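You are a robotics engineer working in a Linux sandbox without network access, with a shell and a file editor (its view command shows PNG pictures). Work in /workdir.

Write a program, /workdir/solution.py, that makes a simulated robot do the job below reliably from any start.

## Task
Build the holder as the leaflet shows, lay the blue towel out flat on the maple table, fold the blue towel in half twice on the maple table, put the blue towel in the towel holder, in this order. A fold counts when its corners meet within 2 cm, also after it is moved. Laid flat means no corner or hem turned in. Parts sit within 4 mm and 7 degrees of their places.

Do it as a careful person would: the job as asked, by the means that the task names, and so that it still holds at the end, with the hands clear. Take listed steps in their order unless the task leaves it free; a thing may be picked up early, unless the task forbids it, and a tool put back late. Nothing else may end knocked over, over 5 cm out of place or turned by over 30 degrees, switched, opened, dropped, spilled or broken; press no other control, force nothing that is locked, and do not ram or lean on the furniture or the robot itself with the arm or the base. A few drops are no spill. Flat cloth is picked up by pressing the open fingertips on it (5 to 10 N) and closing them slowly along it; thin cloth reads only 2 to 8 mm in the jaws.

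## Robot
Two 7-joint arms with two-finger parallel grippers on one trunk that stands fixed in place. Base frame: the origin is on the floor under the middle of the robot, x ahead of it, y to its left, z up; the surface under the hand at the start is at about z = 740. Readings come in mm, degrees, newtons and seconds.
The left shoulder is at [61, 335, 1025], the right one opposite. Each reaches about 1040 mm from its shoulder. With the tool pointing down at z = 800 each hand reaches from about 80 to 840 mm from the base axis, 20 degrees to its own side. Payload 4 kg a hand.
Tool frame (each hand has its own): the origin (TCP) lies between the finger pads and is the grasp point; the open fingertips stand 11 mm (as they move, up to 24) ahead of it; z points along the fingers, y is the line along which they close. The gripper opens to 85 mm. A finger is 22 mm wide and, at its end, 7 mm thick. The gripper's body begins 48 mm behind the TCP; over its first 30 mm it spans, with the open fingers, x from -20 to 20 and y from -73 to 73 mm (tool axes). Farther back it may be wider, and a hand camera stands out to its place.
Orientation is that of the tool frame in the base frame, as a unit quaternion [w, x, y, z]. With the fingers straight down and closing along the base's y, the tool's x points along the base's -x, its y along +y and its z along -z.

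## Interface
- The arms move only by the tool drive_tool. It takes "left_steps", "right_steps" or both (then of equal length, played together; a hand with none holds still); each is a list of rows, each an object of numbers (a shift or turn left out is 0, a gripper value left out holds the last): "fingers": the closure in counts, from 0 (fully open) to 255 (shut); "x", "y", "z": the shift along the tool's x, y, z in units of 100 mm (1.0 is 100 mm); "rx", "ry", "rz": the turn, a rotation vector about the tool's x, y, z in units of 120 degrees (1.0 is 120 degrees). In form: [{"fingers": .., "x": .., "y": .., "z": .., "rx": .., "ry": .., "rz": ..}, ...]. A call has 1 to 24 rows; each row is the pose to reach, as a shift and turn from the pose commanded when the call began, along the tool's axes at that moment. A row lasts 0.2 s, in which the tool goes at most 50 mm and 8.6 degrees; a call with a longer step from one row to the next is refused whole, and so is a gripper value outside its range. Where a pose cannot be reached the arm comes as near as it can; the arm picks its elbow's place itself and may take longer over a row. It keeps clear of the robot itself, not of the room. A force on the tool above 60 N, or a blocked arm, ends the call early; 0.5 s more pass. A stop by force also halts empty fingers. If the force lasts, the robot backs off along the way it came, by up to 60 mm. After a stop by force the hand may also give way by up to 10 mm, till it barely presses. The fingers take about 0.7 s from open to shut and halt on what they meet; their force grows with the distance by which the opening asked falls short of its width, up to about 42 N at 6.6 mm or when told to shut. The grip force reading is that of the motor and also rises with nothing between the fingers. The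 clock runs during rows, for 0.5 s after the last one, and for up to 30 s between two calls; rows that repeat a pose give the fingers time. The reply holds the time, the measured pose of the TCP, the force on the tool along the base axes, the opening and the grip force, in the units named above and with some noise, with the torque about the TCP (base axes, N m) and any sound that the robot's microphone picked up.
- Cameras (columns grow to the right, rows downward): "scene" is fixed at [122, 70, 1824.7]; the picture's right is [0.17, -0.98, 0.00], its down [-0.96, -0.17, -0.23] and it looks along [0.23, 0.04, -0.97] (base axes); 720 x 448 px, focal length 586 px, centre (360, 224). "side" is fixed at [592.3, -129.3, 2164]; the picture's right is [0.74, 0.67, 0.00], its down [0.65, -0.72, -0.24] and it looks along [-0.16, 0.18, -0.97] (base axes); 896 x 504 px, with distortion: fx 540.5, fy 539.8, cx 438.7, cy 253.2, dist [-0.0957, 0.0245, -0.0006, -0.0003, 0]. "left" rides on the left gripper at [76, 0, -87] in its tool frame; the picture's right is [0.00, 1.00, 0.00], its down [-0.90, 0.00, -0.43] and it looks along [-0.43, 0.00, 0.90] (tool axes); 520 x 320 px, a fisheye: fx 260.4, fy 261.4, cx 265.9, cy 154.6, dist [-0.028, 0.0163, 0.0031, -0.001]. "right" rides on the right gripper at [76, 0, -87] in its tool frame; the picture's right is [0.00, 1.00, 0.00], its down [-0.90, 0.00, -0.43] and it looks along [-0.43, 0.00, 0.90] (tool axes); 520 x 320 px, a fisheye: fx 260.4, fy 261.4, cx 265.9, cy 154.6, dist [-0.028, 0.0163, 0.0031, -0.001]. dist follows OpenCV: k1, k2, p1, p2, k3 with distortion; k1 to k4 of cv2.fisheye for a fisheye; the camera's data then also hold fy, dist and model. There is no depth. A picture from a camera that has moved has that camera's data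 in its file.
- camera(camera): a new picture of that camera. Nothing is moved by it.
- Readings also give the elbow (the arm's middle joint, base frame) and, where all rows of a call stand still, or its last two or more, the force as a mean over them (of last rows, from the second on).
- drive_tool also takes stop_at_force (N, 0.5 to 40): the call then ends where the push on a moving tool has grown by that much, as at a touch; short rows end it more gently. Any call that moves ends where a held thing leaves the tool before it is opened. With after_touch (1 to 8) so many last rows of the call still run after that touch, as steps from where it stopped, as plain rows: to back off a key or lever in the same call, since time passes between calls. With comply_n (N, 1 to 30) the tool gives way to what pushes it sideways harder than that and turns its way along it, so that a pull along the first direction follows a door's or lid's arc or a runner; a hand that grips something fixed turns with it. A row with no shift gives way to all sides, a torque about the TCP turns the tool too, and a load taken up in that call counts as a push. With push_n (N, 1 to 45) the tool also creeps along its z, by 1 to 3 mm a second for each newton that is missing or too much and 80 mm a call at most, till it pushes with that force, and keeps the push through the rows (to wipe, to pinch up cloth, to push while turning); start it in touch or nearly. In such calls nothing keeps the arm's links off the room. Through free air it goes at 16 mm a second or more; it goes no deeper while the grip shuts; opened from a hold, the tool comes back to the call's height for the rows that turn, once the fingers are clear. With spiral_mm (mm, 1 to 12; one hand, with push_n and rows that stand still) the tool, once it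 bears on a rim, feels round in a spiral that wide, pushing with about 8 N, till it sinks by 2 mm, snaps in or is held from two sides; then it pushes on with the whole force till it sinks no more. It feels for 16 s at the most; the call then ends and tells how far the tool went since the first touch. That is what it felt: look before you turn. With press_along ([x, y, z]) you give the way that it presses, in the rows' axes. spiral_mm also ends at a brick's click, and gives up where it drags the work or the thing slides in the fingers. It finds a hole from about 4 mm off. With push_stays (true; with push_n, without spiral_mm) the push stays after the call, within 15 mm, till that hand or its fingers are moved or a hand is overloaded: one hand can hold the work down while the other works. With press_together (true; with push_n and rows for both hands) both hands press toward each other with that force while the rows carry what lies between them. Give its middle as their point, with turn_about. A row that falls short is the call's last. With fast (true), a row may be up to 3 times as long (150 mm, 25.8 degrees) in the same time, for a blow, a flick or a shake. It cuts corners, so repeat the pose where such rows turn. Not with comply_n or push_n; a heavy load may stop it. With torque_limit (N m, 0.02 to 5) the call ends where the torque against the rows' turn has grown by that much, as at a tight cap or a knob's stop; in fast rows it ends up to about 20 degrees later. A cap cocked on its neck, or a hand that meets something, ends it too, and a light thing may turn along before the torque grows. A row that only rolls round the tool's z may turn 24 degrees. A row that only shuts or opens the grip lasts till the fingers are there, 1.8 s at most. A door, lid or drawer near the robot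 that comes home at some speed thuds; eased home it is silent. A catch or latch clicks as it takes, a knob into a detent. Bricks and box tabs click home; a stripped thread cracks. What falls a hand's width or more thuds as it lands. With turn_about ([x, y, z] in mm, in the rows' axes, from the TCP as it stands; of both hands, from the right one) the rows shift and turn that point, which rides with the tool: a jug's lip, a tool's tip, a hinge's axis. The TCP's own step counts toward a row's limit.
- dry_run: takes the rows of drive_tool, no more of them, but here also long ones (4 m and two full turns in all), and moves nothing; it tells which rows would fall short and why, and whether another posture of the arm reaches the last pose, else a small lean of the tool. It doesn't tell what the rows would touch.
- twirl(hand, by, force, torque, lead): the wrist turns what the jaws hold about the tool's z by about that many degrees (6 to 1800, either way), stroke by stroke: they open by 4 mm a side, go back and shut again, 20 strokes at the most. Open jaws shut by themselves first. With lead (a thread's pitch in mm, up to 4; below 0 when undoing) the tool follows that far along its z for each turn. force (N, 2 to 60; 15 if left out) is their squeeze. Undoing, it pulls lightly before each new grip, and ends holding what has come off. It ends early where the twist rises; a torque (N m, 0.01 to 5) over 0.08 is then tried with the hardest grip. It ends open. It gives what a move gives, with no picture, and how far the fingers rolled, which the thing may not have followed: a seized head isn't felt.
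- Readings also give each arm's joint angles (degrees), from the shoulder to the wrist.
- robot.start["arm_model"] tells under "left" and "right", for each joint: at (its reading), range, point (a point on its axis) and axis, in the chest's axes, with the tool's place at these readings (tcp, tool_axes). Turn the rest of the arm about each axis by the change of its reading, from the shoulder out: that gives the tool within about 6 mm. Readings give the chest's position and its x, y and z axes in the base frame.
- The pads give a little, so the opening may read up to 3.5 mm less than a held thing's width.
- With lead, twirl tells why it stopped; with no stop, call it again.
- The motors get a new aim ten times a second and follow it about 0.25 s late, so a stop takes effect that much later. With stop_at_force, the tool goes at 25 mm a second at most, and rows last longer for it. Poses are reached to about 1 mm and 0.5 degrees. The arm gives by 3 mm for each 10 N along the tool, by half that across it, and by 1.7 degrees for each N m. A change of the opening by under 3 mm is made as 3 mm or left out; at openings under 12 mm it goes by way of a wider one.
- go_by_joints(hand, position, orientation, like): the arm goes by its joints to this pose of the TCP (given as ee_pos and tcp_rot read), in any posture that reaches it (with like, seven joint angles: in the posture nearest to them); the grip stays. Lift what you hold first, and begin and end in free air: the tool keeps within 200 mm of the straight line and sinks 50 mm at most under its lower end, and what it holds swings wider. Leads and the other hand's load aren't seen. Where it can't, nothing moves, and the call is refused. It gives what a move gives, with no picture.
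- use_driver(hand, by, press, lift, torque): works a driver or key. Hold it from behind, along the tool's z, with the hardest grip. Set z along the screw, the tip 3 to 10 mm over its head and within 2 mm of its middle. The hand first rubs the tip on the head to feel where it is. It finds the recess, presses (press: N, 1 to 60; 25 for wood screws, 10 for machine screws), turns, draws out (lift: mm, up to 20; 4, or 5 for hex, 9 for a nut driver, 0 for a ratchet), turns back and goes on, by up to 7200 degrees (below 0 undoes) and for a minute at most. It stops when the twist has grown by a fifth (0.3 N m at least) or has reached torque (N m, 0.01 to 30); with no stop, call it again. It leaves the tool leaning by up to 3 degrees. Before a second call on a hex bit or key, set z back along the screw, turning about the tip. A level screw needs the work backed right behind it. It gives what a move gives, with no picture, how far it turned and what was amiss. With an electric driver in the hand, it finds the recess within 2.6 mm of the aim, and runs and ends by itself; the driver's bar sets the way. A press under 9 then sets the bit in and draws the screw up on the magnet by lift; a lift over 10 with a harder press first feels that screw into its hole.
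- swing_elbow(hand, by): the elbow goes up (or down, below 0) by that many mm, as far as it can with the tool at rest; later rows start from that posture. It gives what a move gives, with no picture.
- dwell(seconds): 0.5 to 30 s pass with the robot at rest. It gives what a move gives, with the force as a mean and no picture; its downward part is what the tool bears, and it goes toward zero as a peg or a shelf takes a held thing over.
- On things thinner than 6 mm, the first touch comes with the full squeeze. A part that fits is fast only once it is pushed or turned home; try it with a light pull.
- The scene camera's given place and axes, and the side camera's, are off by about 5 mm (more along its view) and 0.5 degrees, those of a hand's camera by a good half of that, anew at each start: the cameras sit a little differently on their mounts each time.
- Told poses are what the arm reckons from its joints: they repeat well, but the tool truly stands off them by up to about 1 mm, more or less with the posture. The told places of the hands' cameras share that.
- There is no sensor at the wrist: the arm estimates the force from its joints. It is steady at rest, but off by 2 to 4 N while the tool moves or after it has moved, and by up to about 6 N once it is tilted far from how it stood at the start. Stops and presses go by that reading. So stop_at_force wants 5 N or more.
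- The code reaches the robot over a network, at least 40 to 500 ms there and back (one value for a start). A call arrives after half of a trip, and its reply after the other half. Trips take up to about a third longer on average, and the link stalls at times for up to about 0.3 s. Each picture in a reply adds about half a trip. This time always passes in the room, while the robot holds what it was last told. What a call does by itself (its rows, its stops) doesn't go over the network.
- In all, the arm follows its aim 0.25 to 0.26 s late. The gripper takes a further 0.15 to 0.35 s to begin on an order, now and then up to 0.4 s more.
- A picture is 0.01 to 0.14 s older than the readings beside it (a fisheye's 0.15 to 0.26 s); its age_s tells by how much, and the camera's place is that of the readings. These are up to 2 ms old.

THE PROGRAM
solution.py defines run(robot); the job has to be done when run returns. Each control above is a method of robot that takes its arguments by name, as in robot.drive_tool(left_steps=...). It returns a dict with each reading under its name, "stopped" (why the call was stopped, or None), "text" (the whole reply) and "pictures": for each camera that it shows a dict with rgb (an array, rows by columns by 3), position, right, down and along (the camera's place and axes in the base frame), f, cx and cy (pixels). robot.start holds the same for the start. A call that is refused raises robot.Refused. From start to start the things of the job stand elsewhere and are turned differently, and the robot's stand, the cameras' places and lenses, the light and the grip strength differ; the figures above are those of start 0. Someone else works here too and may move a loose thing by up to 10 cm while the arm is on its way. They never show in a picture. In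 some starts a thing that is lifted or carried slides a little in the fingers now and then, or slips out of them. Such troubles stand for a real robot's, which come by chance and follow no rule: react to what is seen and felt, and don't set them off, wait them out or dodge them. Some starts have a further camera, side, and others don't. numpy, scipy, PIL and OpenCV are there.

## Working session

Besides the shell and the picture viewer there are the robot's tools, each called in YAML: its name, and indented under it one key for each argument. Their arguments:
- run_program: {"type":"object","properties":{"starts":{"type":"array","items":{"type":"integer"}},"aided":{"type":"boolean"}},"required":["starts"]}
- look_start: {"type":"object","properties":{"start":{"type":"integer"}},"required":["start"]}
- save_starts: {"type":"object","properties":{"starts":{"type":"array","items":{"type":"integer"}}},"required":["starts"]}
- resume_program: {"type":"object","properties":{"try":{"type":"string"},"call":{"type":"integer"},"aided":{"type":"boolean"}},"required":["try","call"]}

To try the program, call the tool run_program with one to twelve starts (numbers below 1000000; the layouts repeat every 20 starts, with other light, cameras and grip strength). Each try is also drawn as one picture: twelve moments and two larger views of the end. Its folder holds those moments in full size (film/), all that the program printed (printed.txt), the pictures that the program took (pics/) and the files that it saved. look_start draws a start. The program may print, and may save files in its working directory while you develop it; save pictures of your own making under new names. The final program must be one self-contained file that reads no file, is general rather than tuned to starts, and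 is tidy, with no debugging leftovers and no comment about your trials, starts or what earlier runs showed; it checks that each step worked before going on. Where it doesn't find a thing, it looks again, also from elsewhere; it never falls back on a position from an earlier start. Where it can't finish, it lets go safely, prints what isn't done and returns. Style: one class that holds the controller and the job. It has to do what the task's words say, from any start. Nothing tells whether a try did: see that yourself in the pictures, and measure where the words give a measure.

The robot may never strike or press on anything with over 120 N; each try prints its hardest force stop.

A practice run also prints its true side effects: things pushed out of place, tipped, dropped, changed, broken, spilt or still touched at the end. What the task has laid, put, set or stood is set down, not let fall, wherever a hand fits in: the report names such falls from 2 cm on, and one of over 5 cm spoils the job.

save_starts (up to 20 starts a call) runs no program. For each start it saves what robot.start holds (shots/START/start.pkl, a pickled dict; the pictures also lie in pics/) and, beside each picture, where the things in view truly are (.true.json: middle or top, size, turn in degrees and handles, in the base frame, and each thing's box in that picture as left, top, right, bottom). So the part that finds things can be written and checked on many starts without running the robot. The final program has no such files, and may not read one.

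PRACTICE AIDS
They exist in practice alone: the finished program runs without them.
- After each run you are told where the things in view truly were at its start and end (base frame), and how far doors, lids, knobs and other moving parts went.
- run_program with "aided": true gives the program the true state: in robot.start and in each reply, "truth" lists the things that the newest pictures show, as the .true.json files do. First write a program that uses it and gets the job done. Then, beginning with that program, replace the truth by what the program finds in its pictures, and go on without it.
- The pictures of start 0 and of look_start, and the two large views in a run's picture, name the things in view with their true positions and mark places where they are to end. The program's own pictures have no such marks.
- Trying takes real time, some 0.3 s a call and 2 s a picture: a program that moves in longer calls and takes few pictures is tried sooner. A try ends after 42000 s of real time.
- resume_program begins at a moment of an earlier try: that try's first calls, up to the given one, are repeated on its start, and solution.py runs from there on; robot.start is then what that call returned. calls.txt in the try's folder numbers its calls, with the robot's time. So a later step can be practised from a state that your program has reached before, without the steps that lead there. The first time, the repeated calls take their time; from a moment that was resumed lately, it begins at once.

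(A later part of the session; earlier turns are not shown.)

```bash
cd /workdir; cat src/a_head.py src/b_move.py
```

```text
"""Build the towel holder, lay the towel flat, fold it twice and put it in the holder.

Lengths are in mm, angles in degrees and forces in N, in the robot's base frame. A hand's pose is
(x, y, z, yaw, pitch, roll), where x, y, z is the place of its shut fingertips. Everything is found
with the two hand cameras, which are first calibrated on the holder's base.
"""
from contextlib import suppress
from itertools import chain, combinations, permutations, product
from types import SimpleNamespace

import cv2
import numpy as np
from scipy.optimize import differential_evolution
from scipy.spatial.transform import Rotation

HANDS = {'left': 1, 'right': -1}                 # each with the sign of y on its side
TABLE = 740.0                   # height of the table top
EDGE = 195.0                    # x of its near edge
TIP = 24.0                      # shut fingertips ahead of the TCP
WRIST = 309.0                   # wrist behind the TCP
UPPER_ARM, FOREARM = 421.0, 314.0
REACH = (268.0, 705.0)          # wrist distances from the shoulder that the arms manage
OPEN = 85.0                     # the jaws' widest opening
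CLEAR = 900.0                   # fingertip height for going from place to place
CARRY = 843.0                   # height of a carried slat's lower edge

BASE = (284.0, 224.0, 19.0)     # parts as length, width, height
SIDE = (260.0, 10.0, 60.0)
CROSS = (236.0, 10.0, 68.0)
GROOVE = (261.8, 11.8, 12.0)
GROOVE_OFFSET = 98.0            # grooves from the base's middle line
NOTCH_OFFSET = 110.0            # a side slat's notch from its middle
BITE = 36.0                     # how far the fingertips reach down a slat
SEARCH = (0, 1.3, -1.3, 2.6, -2.6, 3.9, -3.9, 5.2, -5.2)    # offsets at which a seat is felt for

TOWEL = (390.0, 270.0)
STRIPES = 38.6                  # the pitch of its white stripes, which run lengthwise
MARGINS = (23.5, 13.5)          # the first stripe's middle from either long hem
STRIP, PACKET = (390.0, 135.0), (195.0, 135.0)      # the towel folded once and twice
PINCH, WIDE = 48.0, 82.0        # the openings from which one layer, or all layers, are pinched up
INSET = 12.0                    # how far inside a hem the middle of a fingertip goes

CELL = 2.0                      # the top view's grid covers the table within reach
GRID = np.stack(np.meshgrid(np.arange(150, 720, CELL), np.arange(-560, 800, CELL), indexing='ij'), -1)


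def unit(v):
    return np.asarray(v, float) / (np.linalg.norm(v, axis=-1, keepdims=True) + 1e-12)


def heading(angle):
    return np.array([np.cos(np.radians(angle)), np.sin(np.radians(angle))])


def bearing(v):
    return float(np.degrees(np.arctan2(v[1], v[0])))


def wrap(angle, about=0.0, period=360.0):
    return about + (angle - about + period / 2) % period - period / 2


def angle_between(axes, others):
    return np.degrees(Rotation.from_matrix(axes.T @ others).magnitude())


def pose(place, yaw, pitch=0.0, roll=0.0):
    return np.array([*place, yaw, pitch, roll], float)


def frame(yaw, pitch=0.0, roll=0.0):
    """Tool axes: pitch leans the fingers about their closing line, roll leans them along it."""
    return Rotation.from_euler('ZXY', [yaw, roll, 180 - pitch], degrees=True).as_matrix()


def one_row(origin, start, place, axes):
    """The place and axes, or as much of the way to them as one row may go."""
    shift, turn = place - origin, Rotation.from_matrix(start.T @ axes).as_rotvec(degrees=True)
    share = 1 / max(1, np.linalg.norm(shift) / 49.5, np.linalg.norm(turn) / 8.5)
    return origin + share * shift, start @ Rotation.from_rotvec(share * turn, degrees=True).as_matrix()


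def drawn_back(width):
    """How far the fingertips stand behind their shut place at this opening."""
    return 57 * (np.cos(np.radians(6)) - np.sqrt(1 - (width / 114 - 0.1045) ** 2))


def part(size, middle, axes):
    """A box whose axes run along its length, width and height."""
    return SimpleNamespace(size=size, middle=np.array(middle, float), axes=axes, yaw=bearing(axes[:, 0]))


def standing(size, xy, bottom, yaw, tilt=0.0, lean=0.0):
    """A part with its lowest corner at the height bottom; tilt dips its front end, lean turns it about its length."""
    axes = Rotation.from_euler('ZYX', [yaw, tilt, lean], degrees=True).as_matrix()
    return part(size, [*xy, bottom + abs(axes[2]) @ size / 2], axes)


def foot(thing):
    return thing.middle[2] - abs(thing.axes[2]) @ thing.size / 2


def local(thing, along, across=0.0):
    """The xy of a point given in a part's own axes."""
    return thing.middle[:2] + along * heading(thing.yaw) + across * heading(thing.yaw + 90)


def sample(view, image, points):
    """The image's values where these points show in the view; 0 outside the picture."""
    x, y, z = np.moveaxis((points - view.place) @ view.axes, -1, 0)
    radius = np.hypot(x, y) + 1e-9
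    angle = np.arctan2(radius, z)
    scale = angle * np.polyval([*view.dist[::-1], 1], np.minimum(angle, 1.4) ** 2) / radius
    column, row = x * scale * view.focal[0] + view.centre[0], y * scale * view.focal[1] + view.centre[1]
    return cv2.remap(image, np.atleast_2d(column).astype(np.float32), np.atleast_2d(row).astype(np.float32),
                     cv2.INTER_LINEAR).reshape(x.shape + image.shape[2:])


def overhead(view, image, z):
    """The image as a top view of the plane at height z."""
    return sample(view, image, np.dstack([GRID, np.full(GRID.shape[:2], z)]))


def hits(thing, eye, points):
    """Which sight lines from the eye through the points meet the part."""
    axes, half = thing.axes, np.array(thing.size) / 2
    origin, rays = (eye - thing.middle) @ axes, (points - eye) @ axes + 1e-9
    a, b = (-half - origin) / rays, (half - origin) / rays
    return np.minimum(a, b).max(-1) < np.maximum(a, b).min(-1)


def outline(thing, eye):
    """Points on the part's outline as seen from the eye, and unit normals toward the brighter side."""
    axes, half = thing.axes, np.array(thing.size) / 2
    near = (eye - thing.middle) @ axes
    edges = []
    for (i, j), a, b in product(combinations(range(3), 2), (-1, 1), (-1, 1)):
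        if (a * near[i] > half[i]) != (b * near[j] > half[j]):
            out = a * np.eye(3)[i] + b * np.eye(3)[j]
            edges.append((out * half, 3 - i - j, half[3 - i - j], np.zeros(3)))
    if thing.size == BASE:
        for side, (i, j), a in product((-1, 1), ((0, 1), (1, 0)), (-1, 1)):
            middle = np.array([0, side * GROOVE_OFFSET, half[2]])
            edges.append((middle + a * GROOVE[i] / 2 * np.eye(3)[i], j, GROOVE[j] / 2, middle))
    points, normals = [], []
    for middle, k, length, inside in edges:
        steps = np.linspace(3 - length, length - 3, max(2, int(length / 3)))
        normal = unit(np.cross(middle - near, np.eye(3)[k]))
        points.append(middle + steps[:, None] * np.eye(3)[k])
        normals.append(np.tile(normal * np.sign(normal @ (middle - inside)), (len(steps), 1)))
    return np.vstack(points) @ axes.T + thing.middle, np.vstack(normals) @ axes.T


def inside(thing, xy, margin=0.0):
    """Which of the points lie within the part's footprint, grown by the margin."""
    offset = xy - thing.middle[:2]
    return ((abs(offset @ heading(thing.yaw)) < thing.size[0] / 2 + margin)
            & (abs(offset @ heading(thing.yaw + 90)) < thing.size[1] / 2 + margin))


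def oblongs(evidence, size, rim, least, step=3):
    """The xy and yaw of oblongs, best first, in a top view that is 1 on them and -1 around them."""
    reach = int((np.hypot(*size[:2]) / 2 + rim) / CELL) + 1
    offsets = np.moveaxis(np.mgrid[-reach:reach + 1, -reach:reach + 1], 0, -1) * CELL
    yaws, scores = np.arange(-90, 90, step), []
    for yaw in yaws:
        shape = standing(size, (0, 0), 0, yaw)
        inner = inside(shape, offsets)
        outer = inside(shape, offsets, rim) & ~inner
        kernel = (inner / inner.sum() - outer / outer.sum()).astype(np.float32) / 2
        scores.append(cv2.filter2D(evidence, -1, kernel, borderType=cv2.BORDER_CONSTANT))
    score, yaw = np.max(scores, 0), yaws[np.argmax(scores, 0)]
    while score.max() > least:
        at = np.unravel_index(score.argmax(), score.shape)
        yield GRID[at], float(yaw[at])
        score[inside(standing(size, GRID[at], 0, yaw[at]), GRID, rim)] = 0


def likeness(states, size, views):
    """How well slats match the unexplained walnut and edges in the views; a state holds standing's numbers."""
    half, unit_axes = np.array(size) / 2, np.eye(3)
    edges = [(a * unit_axes[i], b * unit_axes[j], step * unit_axes[3 - i - j], weight)
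             for (i, j), steps, weight in (((1, 2), np.linspace(-0.75, 0.75, 8), 1), ((0, 2), [0], 3),
                                           ((0, 1), [-0.35, 0.35], 2))
             for a, b, step in product((-1, 1), (-1, 1), steps)]
    first, second, steps, weights = map(np.array, zip(*edges))
    rim, out = (first + second + steps) * half, 2.5 * (first + second)
    rounded = (second[:, 2] > 0) & ((first[:, 0] < 0) | (first[:, 0] > 0) & (size == CROSS))
    rim[rounded] -= 1.1 * out[rounded]
    core = np.array(list(product(np.linspace(-0.9, 0.9, 6), [0], (-0.7, 0, 0.7)))) * half
    axes = Rotation.from_euler('ZYX', states[:, 3:], degrees=True).as_matrix()
    middles = states[:, :3] + np.outer(abs(axes[:, 2]) @ half, [0, 0, 1])
    points = middles[:, None] + np.vstack([rim, rim - out, rim + out, core]) @ axes.transpose(0, 2, 1)
    score = 0
    for view in views:
        eye = np.einsum('nij,ni->nj', axes, view.place - middles)
        a, b = (eye @ normals.T > abs(normals) @ half for normals in (first, second))
        on, within, beyond, body = np.split(sample(view, view.unexplained, points), len(rim) * np.arange(1, 4), 1)
        score += (np.average(on[..., 1], 1, (a | b) * weights) + 0.4 * body[..., 0].mean(1)
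                  + 0.3 * np.average((within - beyond)[..., 0], 1, (a ^ b) * weights))
    return score / len(views)


def evolve(seeds, size, views):
    """The score and the slat that evolve from these states."""
    seeds = seeds + np.random.default_rng(0).normal(0, 1.2, (50, 6))
    low, high = seeds.min(0) - [25, 25, 25, 10, 15, 25], seeds.max(0) + [25, 25, 25, 10, 15, 25]
    low[2] = TABLE
    result = differential_evolution(
        lambda states: -likeness(states.T, size, views), list(zip(low, high)), strategy='randtobest1bin', maxiter=200,
        tol=0.002, init=seeds, mutation=(0.4, 0.9), recombination=0.9, polish=False, vectorized=True,
        updating='deferred', seed=0)
    return -result.fun, standing(size, result.x[:2], *result.x[2:])


def best_slat(sizes, views):
    """The score and the slat that match the views best."""
    rng, count, found = np.random.default_rng(0), 4000, []
    walnut = np.mean([overhead(view, view.unexplained[..., 0], TABLE + 35) for view in views], 0)
    cells = GRID[(walnut > 0.25) & (GRID[..., 0] > 220) & (GRID[..., 0] < 560)]
    if len(cells) < 50:
        return 0.0, None
    for leans in (np.zeros(count), np.where(rng.random(count) < 0.5, 90, rng.uniform(20, 160, count))):
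        yaws = np.where(rng.random(count) < 0.5, rng.normal(0, 12, count), rng.uniform(-90, 90, count))
        seeds = np.column_stack([rng.choice(cells, count), TABLE + rng.choice([0, 12, 19, 28, 67], count),
                                 yaws, np.zeros(count), leans])
        seeds = seeds[np.argsort(-likeness(seeds, sizes[0], views))[:50]]
        found += [evolve(seeds, size, views) for size in set(sizes)]
    slat = notched(max(found, key=lambda pair: pair[0])[1], views)
    angles = Rotation.from_matrix(slat.axes).as_euler('ZYX', degrees=True)
    return evolve(np.array([*slat.middle[:2], foot(slat), *angles]), slat.size, views)


def notched(slat, views):
    """The slat with its axes turned so that its notches are where the views show them."""
    places, edge = ([NOTCH_OFFSET], 1) if slat.size == SIDE else ([-GROOVE_OFFSET, GROOVE_OFFSET], -1)
    spots = [((0, 0, edge), (0, 0, edge * slat.size[2] / 2))]
    spots += [((0, side, 0), (0, 5 * side, edge * (slat.size[2] / 2 - depth))) for side in (-1, 1) for depth in (6, 16)]
    scores = {}
    for flip in ((1, 1, 1), (-1, -1, 1), (1, -1, -1), (-1, 1, -1)):
        axes, scores[flip] = slat.axes * flip, 0.0
        for view, along, (normal, spot) in product(views, places, spots):
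            lines = np.add.outer([along, 0.7 * along], np.arange(-8, 9, 1.0))[..., None] * [1, 0, 0] + spot
            points = slat.middle + lines @ axes.T
            notch, plain = sample(view, view.ridge, points).mean(1)
            facing = unit(view.place - points[0, 8]) @ axes @ normal
            scores[flip] += max(facing, 0) ** 2 * (notch - plain - 0.06) * sample(view, view.free, points).min()
    return part(slat.size, slat.middle, slat.axes * max(scores, key=scores.get))


def disc(cells):
    return cv2.getStructuringElement(cv2.MORPH_ELLIPSE, (cells, cells))


def read(image, xy):
    """A top view's values at these places."""
    cells = np.clip(np.rint((xy - GRID[0, 0]) / CELL).astype(int), 0, np.array(image.shape) - 1)
    return image[cells[..., 0], cells[..., 1]]


def own_corners(towel):
    """The places on the towel's outline that look most like its own corners, with the ways of the long and short hem."""
    patch = np.array(list(product((5, 13, 21, 29), np.arange(3, 40, 3.0))))
    rim = np.array([(-6, b) for b in range(-6, 37, 6)] + [(a, -6) for a in range(0, 25, 6)], float)
    found = []
    for yaw, turn in product(range(0, 360, 6), (90, -90)):
        ways = np.array([heading(yaw), heading(yaw + turn)])
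        places = towel.outline[:, None] + patch @ ways
        blue, white = read(towel.blue, places), read(towel.white, places)
        bare = 1 - read(towel.cloth, towel.outline[:, None] + rim @ ways).mean(1)
        for margin in MARGINS:
            off = abs(wrap(patch[:, 1] - margin, 0, STRIPES))
            scores = blue[:, (off > 10) & (patch[:, 1] > 4)].mean(1) * white[:, off < 5].mean(1) * bare ** 2
            found += [(scores[i], i, ways) for i in np.argsort(-scores)[:40]]
    corners = []
    for score, i, ways in sorted(found, key=lambda entry: -entry[0]):
        if len(corners) < 6 and all(np.linalg.norm(towel.outline[i] - corner.xy) > 30 for corner in corners):
            corners.append(SimpleNamespace(xy=towel.outline[i], hems=ways, score=score))
    return corners


def hems(towel):
    """For each hem that starts at a likely corner: its length, how far it shows, and its two ends.

    An end has its xy, its score, and the ways along the hem and into the cloth.
    """
    corners = own_corners(towel)
    for length, order in zip(TOWEL, (1, -1)):
        ends = [SimpleNamespace(xy=corner.xy, score=corner.score, along=corner.hems[::order][0], into=corner.hems[::order][1])
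                for corner in corners]
        for end in ends:
            runs = (towel.outline - end.xy) @ end.along - 0.6 * abs((towel.outline - end.xy) @ end.into)
            xy = towel.outline[runs.argmax()]
            back = unit(end.xy - xy)
            tip = SimpleNamespace(xy=xy, score=0.4, along=back, into=heading(wrap(bearing(back) + 90, bearing(end.into), 180)))
            yield length, runs.max(), end, next(
                (other for other in ends if other.score > 0.6 and np.linalg.norm(other.xy - xy) < 25
                 and other.along @ tip.along > 0.8 and other.into @ tip.into > 0.7), tip)


def four_sides(points):
    """The corners, in turn, of the four straight sides along an outline, and how far it strays from them."""
    corners = cv2.boxPoints(cv2.minAreaRect(points.astype(np.float32))).astype(float)
    for _ in range(2):
        lines = []
        for a, b in zip(corners, np.roll(corners, -1, 0)):
            across = unit([a[1] - b[1], b[0] - a[0]])
            along, off = (points - a) @ (b - a) / np.sum((b - a) ** 2), (points - a) @ across
            side = (abs(along - 0.5) < 0.44) & (abs(off) < 25)
            slope, start = np.polyfit(along[side], off[side], 1) if side.sum() > 10 else (0, 0)
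            lines.append(np.cross([*(a + start * across), 1], [*(b + (start + slope) * across), 1]))
        meetings = np.cross(np.roll(lines, 1, 0), lines)
        corners = meetings[:, :2] / meetings[:, 2:]
    strays = [abs(cv2.pointPolygonTest(shape.astype(np.float32), tuple(map(float, point)), True))
              for shape, others in ((corners, points), (points, corners)) for point in others]
    return corners, max(strays)


def measures(towel, size, stray):
    """Whether the towel lies as an oblong of this size, from which its outline strays by no more than this."""
    sides = np.roll(towel.sides, -int(towel.sides[1] > towel.sides[0]))
    return towel.stray < stray and np.all(abs(sides - [*size, *size]) < stray + 3)


class TowelJob:
    """The controller and the job."""

    def __init__(self, robot):
        self.robot, self.reading = robot, robot.start
        self.shoulder = {hand: np.array(robot.start['chest position']) + [61, side * 335, 0] for hand, side in HANDS.items()}
        self.mount = {hand: np.zeros(6) for hand in HANDS}      # each camera's error in shift and turn
        self.calibrated = set()
        self.tint = dict.fromkeys(HANDS, (0, 0.16, -0.35))      # the most table each camera has seen, and its colour
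        self.at, self.sent = {}, {}                             # last aim as a pose, and as TCP place and axes
        self.held = {}                                          # the opening under which a hand has lost its load
        self.base = None
        self.seated = []                                        # the places that hold their slat
        self.lane = None                                        # the free table's range in y, beside the holder
        self.dragged = False                                    # whether the last move dragged the towel
        for hand in HANDS:
            self.sync(hand)

    # ------------------------------------------------------------------ moving

    def axes(self, hand):
        return Rotation.from_quat(np.roll(self.reading[hand + '_tcp_rot'], -1)).as_matrix()

    def tip(self, hand):
        return self.reading[hand + '_ee_pos'] + TIP * self.axes(hand)[:, 2]

    def width(self, hand):
        return self.reading[hand + '_grip_width']

    def sync(self, hand):
        """Take the measured pose as the aim. The wrist's joint tells which full turn the yaw is in."""
        axes, tip = self.axes(hand), self.tip(hand)
        yaw, roll, pitch = Rotation.from_matrix(axes * [-1, 1, -1]).as_euler('ZXY', degrees=True)
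        forearm = tip - (TIP + WRIST) * axes[:, 2] - self.reading[hand + '_elbow']
        twist = self.reading[hand + '_joint angles'][6] * HANDS[hand]
        self.at[hand] = pose(tip, wrap(yaw, bearing(forearm) - 180 - twist), -pitch, roll)
        self.sent[hand] = tip - TIP * axes[:, 2], axes

    def easy_yaw(self, hand, xy):
        """The yaw at which the wrist is in the middle of its range."""
        return bearing(xy[:2] - self.shoulder[hand][:2]) - 180

    def posture(self, hand, aim):
        """The wrist's bearing and distance from the shoulder, and the lean of an upright arm's upper part."""
        wrist = aim[:3] - (TIP + WRIST) * frame(*aim[3:])[:, 2] - self.shoulder[hand]
        far = np.linalg.norm(wrist)
        lift = np.arccos(np.clip((UPPER_ARM ** 2 + far ** 2 - FOREARM ** 2) / (2 * UPPER_ARM * far), -1, 1))
        return bearing(wrist), far, np.degrees(np.arccos(wrist[2] / far) - lift)

    def reaches(self, hand, aim, margin=3.0):
        """Whether the arm takes this pose with its elbow ahead of the shoulder and the wrist within its turn."""
        toward, far, lean = self.posture(hand, aim)
        return REACH[0] + margin < far < REACH[1] - margin and lean > 9 and 8 < toward - aim[3] < 352

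    def vantage(self, hand, xy, height, yaw=None, slant=0.0, above=0.0):
        """A pose in which the camera, at this height, sees the place this far above the picture's middle."""
        yaw, target = self.easy_yaw(hand, xy) if yaw is None else yaw, np.array([*xy, TABLE + 30])
        for pitch in sorted(range(-55, 16, 4), key=lambda pitch: abs(pitch + 25 - above - slant)):
            sight = frame(yaw, pitch + 25 - above)[:, 2]
            camera = target + sight * (height - target[2]) / sight[2]
            aim = pose(camera - frame(yaw, pitch) @ [76, 0, -87 - TIP], yaw, pitch)
            if self.reaches(hand, aim):
                break
        return aim

    def holding(self, hand, thing, grip):
        """The pose of a hand whose pose in the part's own axes is grip."""
        turned = thing.axes @ frame(*grip[3:]) * [-1, 1, -1]
        yaw, roll, pitch = Rotation.from_matrix(turned).as_euler('ZXY', degrees=True)
        aim = pose(thing.middle + thing.axes @ grip[:3], yaw, -pitch, roll)
        aim[3] = wrap(yaw, self.posture(hand, aim)[0] - 180)
        return aim

    def tool(self, hand, aim):
        """The TCP's place and axes for a pose, leaning as far as the arm's reach demands."""
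        axes, arm = frame(*aim[3:]), aim[:3] - self.shoulder[hand]
        far, long = np.linalg.norm(arm), TIP + WRIST
        least, most = np.arccos(np.clip((far ** 2 + long ** 2 - np.square(REACH)) / (2 * long * far), -1, 1))
        angle = np.arccos(np.clip(axes[:, 2] @ arm / far, -1, 1))
        lean = unit(np.cross(arm, axes[:, 2])) * (np.clip(angle, least, most) - angle)
        axes = Rotation.from_rotvec(lean).as_matrix() @ axes
        return aim[:3] - TIP * axes[:, 2], axes

    def play(self, paths, widths=None, **options):
        """Drive the hands through their poses, one to a row. True if they arrived.

        A load that leaves its hand raises InterruptedError with the place where that happened.
        """
        count = len(next(iter(paths.values())))
        for first in range(0, count, 24):
            span = range(first, min(count, first + 24))
            rows = {hand + '_steps': [] for hand in paths}
            last = dict(self.sent)
            for hand, i in product(paths, span):
                origin, start = self.sent[hand]
                place, axes = last[hand] = one_row(*last[hand], *self.tool(hand, paths[hand][i]))
                turn = Rotation.from_matrix(start.T @ axes).as_rotvec(degrees=True)
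                values = np.concatenate([(place - origin) @ start / 100, turn / 120]).tolist()
                row = dict(zip(('x', 'y', 'z', 'rx', 'ry', 'rz'), values))
                if widths and hand in widths:
                    row['fingers'] = float(np.clip(255 * (1 - np.broadcast_to(widths[hand], count)[i] / OPEN), 0, 255))
                rows[hand + '_steps'].append(row)
            self.reading = self.robot.drive_tool(**rows, **options)
            arrived = [self.arrived(hand, paths[hand][span[-1]], options.get('push_n')) for hand in paths]
            for hand, least in self.held.items():
                if self.width(hand) < least:
                    del self.held[hand]
                    raise InterruptedError(self.tip(hand)[:2])
            if not all(arrived):
                return False
        return True

    def arrived(self, hand, aim, push):
        """Note where a call has left the hand's aim, and tell whether it is the one asked for."""
        place, axes = self.tool(hand, aim)
        measured = np.array(self.reading[hand + '_ee_pos'])
        off, askew = np.linalg.norm(measured - place), angle_between(axes, self.axes(hand))
        if push and askew < 3:
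            measured += 0.3 * push * axes[:, 2]         # the arm gives by this much
            self.at[hand], self.sent[hand] = pose(measured + TIP * axes[:, 2], *aim[3:]), (measured, axes)
        elif self.reading['stopped'] or off > 8 or askew > 3:
            self.sync(hand)
            return False
        else:
            self.at[hand] = aim.copy()
            self.sent[hand] = place if off < 1.5 else measured, axes if askew < 0.7 else self.axes(hand)
        return not self.reading['stopped']

    def trace(self, curve, step=45.0, turn=8.0, hold=0, ease=False, widths=None, **options):
        """Follow a curve, which gives the hands' poses from 0 to 1, in rows of this step and turn."""
        knots = np.linspace(0, 1, 41)
        cost = np.full(40, 1e-6)
        for hand in curve(0):
            tools = [self.tool(hand, curve(u)[hand]) for u in knots]
            cost = np.maximum(cost, [max(np.linalg.norm(b[0] - a[0]) / step, angle_between(a[1], b[1]) / turn)
                                     for a, b in zip(tools, tools[1:])])
        total = np.concatenate([[0], np.cumsum(cost)])
        gains = np.ones(int(np.ceil(total[-1])) + 2 * ease)
        if ease and len(gains) > 4:
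            gains[[0, 1, -2, -1]] = 1 / 3, 2 / 3, 2 / 3, 1 / 3
        rows = [curve(u) for u in np.interp(np.cumsum(gains) / gains.sum() * total[-1], total, knots)]
        rows += rows[-1:] * hold
        return self.play({hand: [row[hand] for row in rows] for hand in rows[0]}, widths, **options)

    def go(self, aims, **options):
        start = {hand: self.at[hand].copy() for hand in aims}
        return self.trace(lambda u: {hand: start[hand] + u * (aims[hand] - start[hand]) for hand in aims}, **options)

    def carry(self, aims, **options):
        """Take both hands to their poses, turning the line between them rather than shortening it on the way."""
        start = {hand: self.at[hand].copy() for hand in HANDS}
        first, last = ((poses['left'] - poses['right'])[:2] for poses in (start, aims))

        def curve(u):
            gap = (1 - u) * np.linalg.norm(first) + u * np.linalg.norm(last)
            bulge = gap * heading(bearing(first) + u * wrap(bearing(last) - bearing(first))) - (1 - u) * first - u * last
            return {hand: (1 - u) * start[hand] + u * aims[hand] + pose([*(side * bulge / 2), 0], 0)
                    for hand, side in HANDS.items()}
        return self.trace(curve, **options)

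    def shift(self, hands, by, **options):
        return self.go({hand: self.at[hand] + pose(by, 0) for hand in hands}, **options)

    def press(self, hands, force, rows=3, **options):
        """Press along the fingers from where the hands are."""
        return self.play({hand: [self.at[hand]] * rows for hand in hands}, push_n=force, **options)

    def grip(self, hands, width):
        self.held = {hand: least for hand, least in self.held.items() if hand not in hands}
        self.play({hand: [self.at[hand]] * 3 for hand in hands}, {hand: width for hand in hands})

    def untangle(self, hand):
        """Bring an arm whose elbow has gone round the shoulder back to an upright posture."""
        joints = self.reading[hand + '_joint angles']
        if joints[1] > 0 and abs(joints[2]) < 120:
            return
        aim = pose([430, np.clip(self.at[hand][1], *self.shoulder[hand][1] + [-150, 150]), 980], self.at[hand][3])
        toward, _, lean = self.posture(hand, aim)
        twist = np.clip(toward - 180 - aim[3], -150, 150)
        aim[3] = toward - 180 - twist
        place, axes = self.tool(hand, aim)
        side = HANDS[hand]
        with suppress(self.robot.Refused):
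            self.reading = self.robot.go_by_joints(
                hand=hand, position=place.tolist(), orientation=np.roll(Rotation.from_matrix(axes).as_quat(), 1).tolist(),
                like=[float(-side * toward), float(lean), 0, 95, 0, 70, float(side * twist)])
            self.sync(hand)

    def travel(self, aims, **options):
        """Go to poses by way of a height that clears everything on the table."""
        def lifted(aim):
            return aim + pose([0, 0, max(0, CLEAR - aim[2])], 0)
        for _ in range(3):
            low = {hand: lifted(self.at[hand]) for hand in aims if self.at[hand][2] < CLEAR - 5}
            if low:
                self.go(low)
            for hand in aims:
                self.untangle(hand)
            down = {hand: aim for hand, aim in aims.items() if aim[2] < CLEAR}
            if self.go({hand: lifted(aim) for hand, aim in aims.items()}, **options) and (not down or self.go(down)):
                return
        if any(np.linalg.norm(self.at[hand][:3] - aim[:3]) > 80 for hand, aim in aims.items()):
            raise RuntimeError('a hand could not get to its place')

    def use(self, hand):
        """Take the other hand out of this one's way."""
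        other, side = ('right', -1) if hand == 'left' else ('left', 1)
        rest = pose([340, side * 560, 960], -180)
        if np.linalg.norm(self.at[other][:3] - rest[:3]) > 10:
            self.travel({other: rest})

    def set_down(self):
        """Lower whatever is still held, over the free table if that is known, and let go."""
        hands, self.held = list(self.held), {}
        if hands:
            xy = np.mean([self.at[hand][:2] for hand in hands], 0)
            if self.lane:
                self.shift(hands, [*(np.clip(xy, (330, self.lane[0] + 60), (520, self.lane[1] - 50)) - xy), 0])
            self.shift(hands, [0, 0, TABLE + 5 - min(self.at[hand][2] for hand in hands)], step=10, stop_at_force=9)
        for hand in HANDS:
            if self.at[hand][2] < CLEAR or hand in hands:
                self.let_go(hand, self.width(hand))
```

```bash
cd /workdir; cat src/e_towel.py
```

```text
    # ------------------------------------------------------------------ handling the towel

    def towel_view(self, hand, y):
        xy = (470, y + 110) if hand == 'left' else (385, y - 110)
        return self.vantage(hand, xy, 1170, -180, 0, 14)

    def see_towel(self):
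        """Look for the towel with both hands, beside the holder first, and note how much table is free for it."""
        holder = max(local(self.base, a * BASE[0] / 2, BASE[1] / 2)[1] for a in (-1, 1))
        apart = max(0, 300 - (self.at['left'] - self.at['right'])[1]) / 2
        for aside in (0, apart) if apart else ():
            self.go({hand: self.at[hand] + pose([0, side * aside, max(0, CLEAR - self.at[hand][2])], 0)
                     for hand, side in HANDS.items()})
        for y in holder + np.array([230, 30, 400]):
            for hand in sorted(HANDS, key=lambda hand: HANDS[hand] * (self.at[hand][1] - y)):
                self.travel({hand: self.towel_view(hand, y)}, widths={hand: OPEN}, hold=1)
            towel = self.towel_in([self.look(hand) for hand in HANDS])
            if towel:
                board = cv2.erode(towel.other.astype(np.uint8), np.ones((5, 5))) > 0
                board &= (abs(GRID[..., 0] - 400) < 160) & (GRID[..., 1] > holder + 300)
                limit = GRID[board][:, 1].min(initial=self.lane[1] if self.lane else holder + 500)
                self.lane = holder, max(limit, holder + 430)
                return towel
        raise RuntimeError('the towel was not found')

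    def footing(self, hand, xy, yaw, splay=0.0, z=TABLE):
        """The pose in which both fingertips touch down here, the wrist leaning to its own side or as its reach demands."""
        splay *= -HANDS[hand] * np.sin(np.radians(yaw))
        aims = [pose([*xy, z + 11 * abs(np.sin(np.radians(pitch)))], yaw, pitch)
                for pitch in sorted(range(-40, 41, 2), key=lambda pitch: abs(pitch - splay))]
        return next((aim for aim in aims if REACH[0] + 3 < self.posture(hand, aim)[1] < REACH[1] - 3), aims[0])

    def stroke(self, outward, start, end, push):
        """Shut or open the fingers along the cloth while they press on it; only the outward one moves, if there is one."""
        self.press(outward, push)
        start, end = (value if isinstance(value, dict) else dict.fromkeys(outward, value) for value in (start, end))
        rows = int(max(abs(end[hand] - start[hand]) for hand in outward) / 4)
        widths = {hand: np.interp(np.arange(1, rows + 4), [0, rows], [start[hand], end[hand]]) for hand in outward}
        paths = {hand: [self.at[hand] + pose((drawn_back(width) - drawn_back(start[hand])) * self.axes(hand)[:, 2]
                                             + np.append(way, 0) * (width - start[hand]) / 2, 0)
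                        for width in widths[hand]] for hand, way in outward.items()}
        if not self.play(paths, widths, push_n=push):
            self.grip(outward, min(end.values()))

    GAP, PUSH, EASE = 0, 7, 7

    def touch(self, aims, width):
        """Set the fingertips down at this opening."""
        width = width if isinstance(width, dict) else dict.fromkeys(aims, width)
        self.travel({hand: aim + pose([0, 0, 45], 0) for hand, aim in aims.items()}, widths=width)
        self.go({hand: aim + pose(drawn_back(width[hand]) * frame(*aim[3:])[:, 2], 0) for hand, aim in aims.items()},
                step=8, stop_at_force=9)

    def pinch(self, aims, outward, width=PINCH):
        """Pinch up a ridge of cloth with each of these hands; one that reads too thin is smoothed out again."""
        outward = {hand: outward[hand] for hand in aims}
        self.touch(aims, width)
        self.cn('touch')
        self.stroke(outward, width, self.GAP, self.PUSH)
        if self.GAP:
            self.cn('tent')
            self.shift(aims, [0, 0, self.EASE])
            self.play({hand: [self.at[hand]] * 7 for hand in aims}, dict.fromkeys(aims, np.linspace(self.GAP, -20, 8)[1:]))
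        self.say('closed')
        self.cn('closed')
        self.shift(aims, [0, 0, 4], hold=2)
        self.shift(aims, [0, 0, 36], step=10)
        self.say('pinched')
        if min(map(self.width, aims)) < 1:
            self.shift(aims, [0, 0, -38], step=10)
            self.stroke(outward, 0, width, 5)
            raise InterruptedError(self.tip(next(iter(aims)))[:2])
        self.held.update(dict.fromkeys(aims, 1.0))

    def lay(self, ends, toward, drop, brush, start=1.0, low=22, taut=False):
        """Bring the hanging towel down along a curve on which its lower hem trails over the table."""
        def curve(u, above=0):
            high = start * (1 - u)
            back = drop * high + brush * (0.2 * high + 0.8 * high ** 3) if taut else (drop + brush) * high ** 1.6
            return {hand: end + pose([*(-back * toward), drop * high + low * u + above], 0) for hand, end in ends.items()}
        if start == 1:
            self.go(curve(0, 25), step=22, ease=True, hold=3)
        self.go(curve(0), step=16)
        self.trace(curve, step=20, ease=True)

    def wipe(self, ends):
        """Let the hanging towel down in front of the table and draw it over the edge, which opens its lower hem."""
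        for x, z, pitch in ((-10, 260, 28), (-20, 120, 30), (55, 120, 20), (135, 120, 0)):
            self.go({hand: pose([EDGE + x, end[1], TABLE + z], end[3], pitch) for hand, end in ends.items()},
                    step=20 if x < 0 else 14, ease=x < 0)

    def unpinch(self, ends, outward, width=PINCH + 6):
        """Set the pinched ridge down inward, so that the flap beyond it lies outward, and smooth it out."""
        self.held = {}
        self.go({hand: end + pose([*(-15 * outward[hand]), 3], 0) for hand, end in ends.items()}, step=6)
        self.stroke({hand: 1.5 * way for hand, way in outward.items()}, 0, width, 4)
        self.shift(ends, [0, 0, 70], step=20)

    def corner_grip(self, hand, end, line, place):
        """The pose for pinching a hem's end, and the yaw that turns the hem onto the line at its new place."""
        xy = end.xy + INSET * end.into + (PINCH / 2 + 9 if end.score > 0.6 else 15) * end.along
        turn = wrap(bearing(-HANDS[hand] * line) - bearing(end.along))
        easy = (self.easy_yaw(hand, place) + self.easy_yaw(hand, xy) + turn) / 2
        yaw = wrap(bearing(line) + 90, easy, 180)
        return self.footing(hand, xy, yaw - turn), yaw

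    def clearest_hem(self, towel, rng):
        """The length of the hem to lift the towel by, its end for each hand, and whether it is a far hem with open corners."""
        choices = []
        for length, shown, *pair in hems(towel):
            ends = dict(zip(HANDS, sorted(pair, key=lambda end: end.xy @ [0.7, -1])))
            scores = [end.score for end in pair]
            far = length == TOWEL[0] and pair[0].into[0] < -0.5
            beyond = 2 * any(np.linalg.norm(end.xy - self.shoulder[hand][:2]) > 860 or end.xy[0] < EDGE + 5
                             for hand, end in ends.items())
            merit = sum(scores) + min(shown / length, 1) + 0.4 * (far and scores[1] > 0.6) - beyond + rng.normal(0, 0.03)
            choices.append((merit, length, ends, far and min(scores) > 0.85))
        return max(choices, key=lambda choice: choice[0])[1:]

    def spread(self, length, ends):
        """Lift the towel by the ends of a hem, stretch that and lay the towel down."""
        self.say(f'{length} ' + ' '.join(f'{c.xy} {c.score:.2f} a{bearing(c.along):.0f} i{bearing(c.into):.0f}' for c in ends.values()), [])
        line = np.array([0, 1] if length == TOWEL[0] else [-1, 0])
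        toward = np.rint(heading(bearing(line) + wrap(bearing(ends['right'].into) - bearing(ends['right'].along)) + 180))
        drop, gap = sum(TOWEL) - length - INSET, length - 92
        middle = np.array([400, np.mean(self.lane)])
        place = middle + toward * 0.45 * drop
        grips = {hand: self.corner_grip(hand, end, line, place + HANDS[hand] * line * gap / 2) for hand, end in ends.items()}
        outward = {hand: -end.along for hand, end in ends.items()}
        if np.linalg.norm((grips['left'][0] - grips['right'][0])[:2]) < 200:
            first, second = sorted(HANDS, key=lambda hand: -ends[hand].score)
            self.use(first)
            self.pinch({first: grips[first][0]}, {first: (0, 0)})
            outward[second] = 0, 0
        self.pinch({hand: grips[hand][0] for hand in HANDS if hand not in self.held}, outward)

        def held(xy, gap, up=0):
            return {hand: self.footing(hand, xy + side * line * gap / 2, grips[hand][1], 16) + pose([0, 0, up], 0)
                    for hand, side in HANDS.items()}
        self.carry(held(middle, min(gap, np.linalg.norm((self.at['left'] - self.at['right'])[:2])), drop + 25), step=25, ease=True)
        if not self.go(held(middle, gap, drop + 25), step=5, stop_at_force=6):
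            gap = (self.at['left'] - self.at['right'])[:2] @ line - 4
        self.say(f'gap {gap:.0f}')
        aims = held(place, gap)
        if toward[0] > 0:
            self.wipe(aims)
        self.lay(aims, toward, drop, 50, 0.47 if toward[0] > 0 else 1)
        self.unpinch(aims, {hand: side * line for hand, side in HANDS.items()})

    def unroll(self, towel):
        """Drag the towel toward the robot under the fingertips, which rolls out what is tucked under its far side."""
        way = min(140, towel.outline[:, 0].min() - EDGE - 10)
        self.touch({hand: self.footing(hand, towel.middle + [-10, side * 115], -180) for hand, side in HANDS.items()}, 0)
        self.press(HANDS, 6)
        self.shift(HANDS, [-way, 0, 0], step=10, push_n=6)
        self.say('dragged')
        self.shift(HANDS, [0, 0, 70], step=20)

    def open_out(self, towel, attempt):
        """Make one move toward a flat towel."""
        length, ends, ready = self.clearest_hem(towel, np.random.default_rng(attempt))
        roomy = towel.outline[:, 0].min() > EDGE + 70
        self.dragged = not (self.dragged or ready) and roomy and towel.cloth.sum() * CELL ** 2 > 0.62 * np.prod(TOWEL)
        self.unroll(towel) if self.dragged else self.spread(length, ends)

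    def crease_down(self, ends, toward, drop, brush, sweep):
        """Lay the towel down by its crease, let go and sweep the standing crease over."""
        self.lay(ends, toward, drop, brush, low=8, taut=True)
        self.say('low'); self.cn('low')
        self.grip(HANDS, 24)
        if sweep:
            self.shift(HANDS, [0, 0, 10], step=10)
            self.shift(HANDS, [*(sweep * toward), 10], step=10)
        self.shift(HANDS, [0, 0, 70], step=20)

    def fold(self, towel, toward, end, widths, shift, insets, splay, sweep):
        """Pinch the line across the towel's middle at both its ends, lift it and lay the towel down doubled."""
        corners = np.roll(towel.corners, int(abs(unit(towel.corners[1] - towel.corners[0]) @ toward) < 0.7), 0)
        right, left = sorted(((corners[0] + corners[1]) / 2, (corners[2] + corners[3]) / 2), key=sum)
        length = (corners[1] - corners[0] + corners[2] - corners[3]) / 2
        line = unit(unit(left - right) + heading(wrap(bearing(length) + 90, bearing(left - right), 180)))
        middle = (left + right) / 2 - shift * toward
        spans = (towel.outline - middle)[abs((towel.outline - middle) @ unit(length)) < 35] @ line
        aims, ends = {}, {}
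        for (hand, side), inset in zip(HANDS.items(), insets):
            offset, z = np.mean(spans[side * spans > 0]) - side * inset, TABLE + 11 * np.sin(np.radians(splay))
            xy = middle + offset * line
            yaw = wrap(bearing(-side * line), self.easy_yaw(hand, xy))
            aims[hand] = pose([*xy, z], yaw, splay)
            ends[hand] = pose([*(end + offset * abs(toward[::-1])), z], 90 * round(yaw / 90), splay)
        drop = (np.linalg.norm(length) - widths[0]) / 2
        self.pinch(aims, dict.fromkeys(aims, (0, 0)), dict(zip(HANDS, widths)))
        self.shift(aims, [0, 0, drop], step=20)
        self.cn('hung')
        self.crease_down(ends, toward, drop + 15, 55, sweep)

    def stow(self, towel, bite=44, insets=(17, 22)):
        """Push the packet's last crease up into the jaws and lay the packet into the holder over its left wall."""
        self.find_base('right')
        right, left = sorted(sorted(towel.corners, key=lambda corner: corner[0])[:2], key=lambda corner: corner[1])
        line, middle = unit(left - right), (left + right) / 2
        outward, toward = heading(bearing(line) + 90), heading(self.base.yaw - 90)
        aims, ends = {}, {}
        for (hand, side), inset, pitch in zip(HANDS.items(), insets, (0, 18)):
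            offset, z = side * (np.linalg.norm(left - right) / 2 - inset), TABLE + 11 * np.sin(np.radians(pitch))
            aims[hand] = pose([*(middle + offset * line + (8 - bite) / 2 * outward), z], bearing(line) - 360, pitch, -2)
            ends[hand] = pose([*local(self.base, -28 - offset, bite - 72), z + BASE[2]], self.base.yaw - 180, pitch)
        self.pinch(aims, dict.fromkeys(HANDS, outward), bite + 8)
        drop = PACKET[1] - bite + 25
        self.shift(HANDS, [0, 0, drop + 50], step=20)
        self.cn('hung')
        self.carry({hand: end + pose([*(-(drop + 45) * toward), drop + 70], 0) for hand, end in ends.items()}, step=22, ease=True)
        self.say('over'); self.cn('over')
        self.crease_down(ends, toward, drop, 45, 30)

    def see_stowed(self):
        """The towel as it shows from above the holder."""
        views = []
        for along in (-40, 40):
            self.travel({'right': self.vantage('right', local(self.base, along), 1100, self.base.yaw - 180, 0, 14)},
                        widths={'right': OPEN}, hold=1)
            views.append(self.look('right'))
        return self.towel_in(views, TABLE + BASE[2] + 6)

    def pack_towel(self):
        """Flatten the towel, fold it twice and stow it, going on from how it is seen to lie after each move."""
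        folds = 0
        for attempt in range(self.moves):
            towel = self.see_towel()
            try:
                if measures(towel, TOWEL, 11):
                    self.say('FLAT', [])
                    folds = 1
                    self.fold_lengthwise(towel)
                elif folds >= 1 and measures(towel, STRIP, 17):
                    self.say('STRIP', [])
                    folds = 2
                    self.fold_across(towel)
                elif folds == 2 and measures(towel, PACKET, 17):
                    self.say('PACKET', [])
                    self.stow(towel)
                    self.say('STOWED', [])
                    return self.see_stowed()
                else:
                    folds = 0
                    self.open_out(towel, attempt)
            except InterruptedError:
                self.say('SLIPPED')
                self.set_down()
        raise RuntimeError('the towel did not come to lie right')
```

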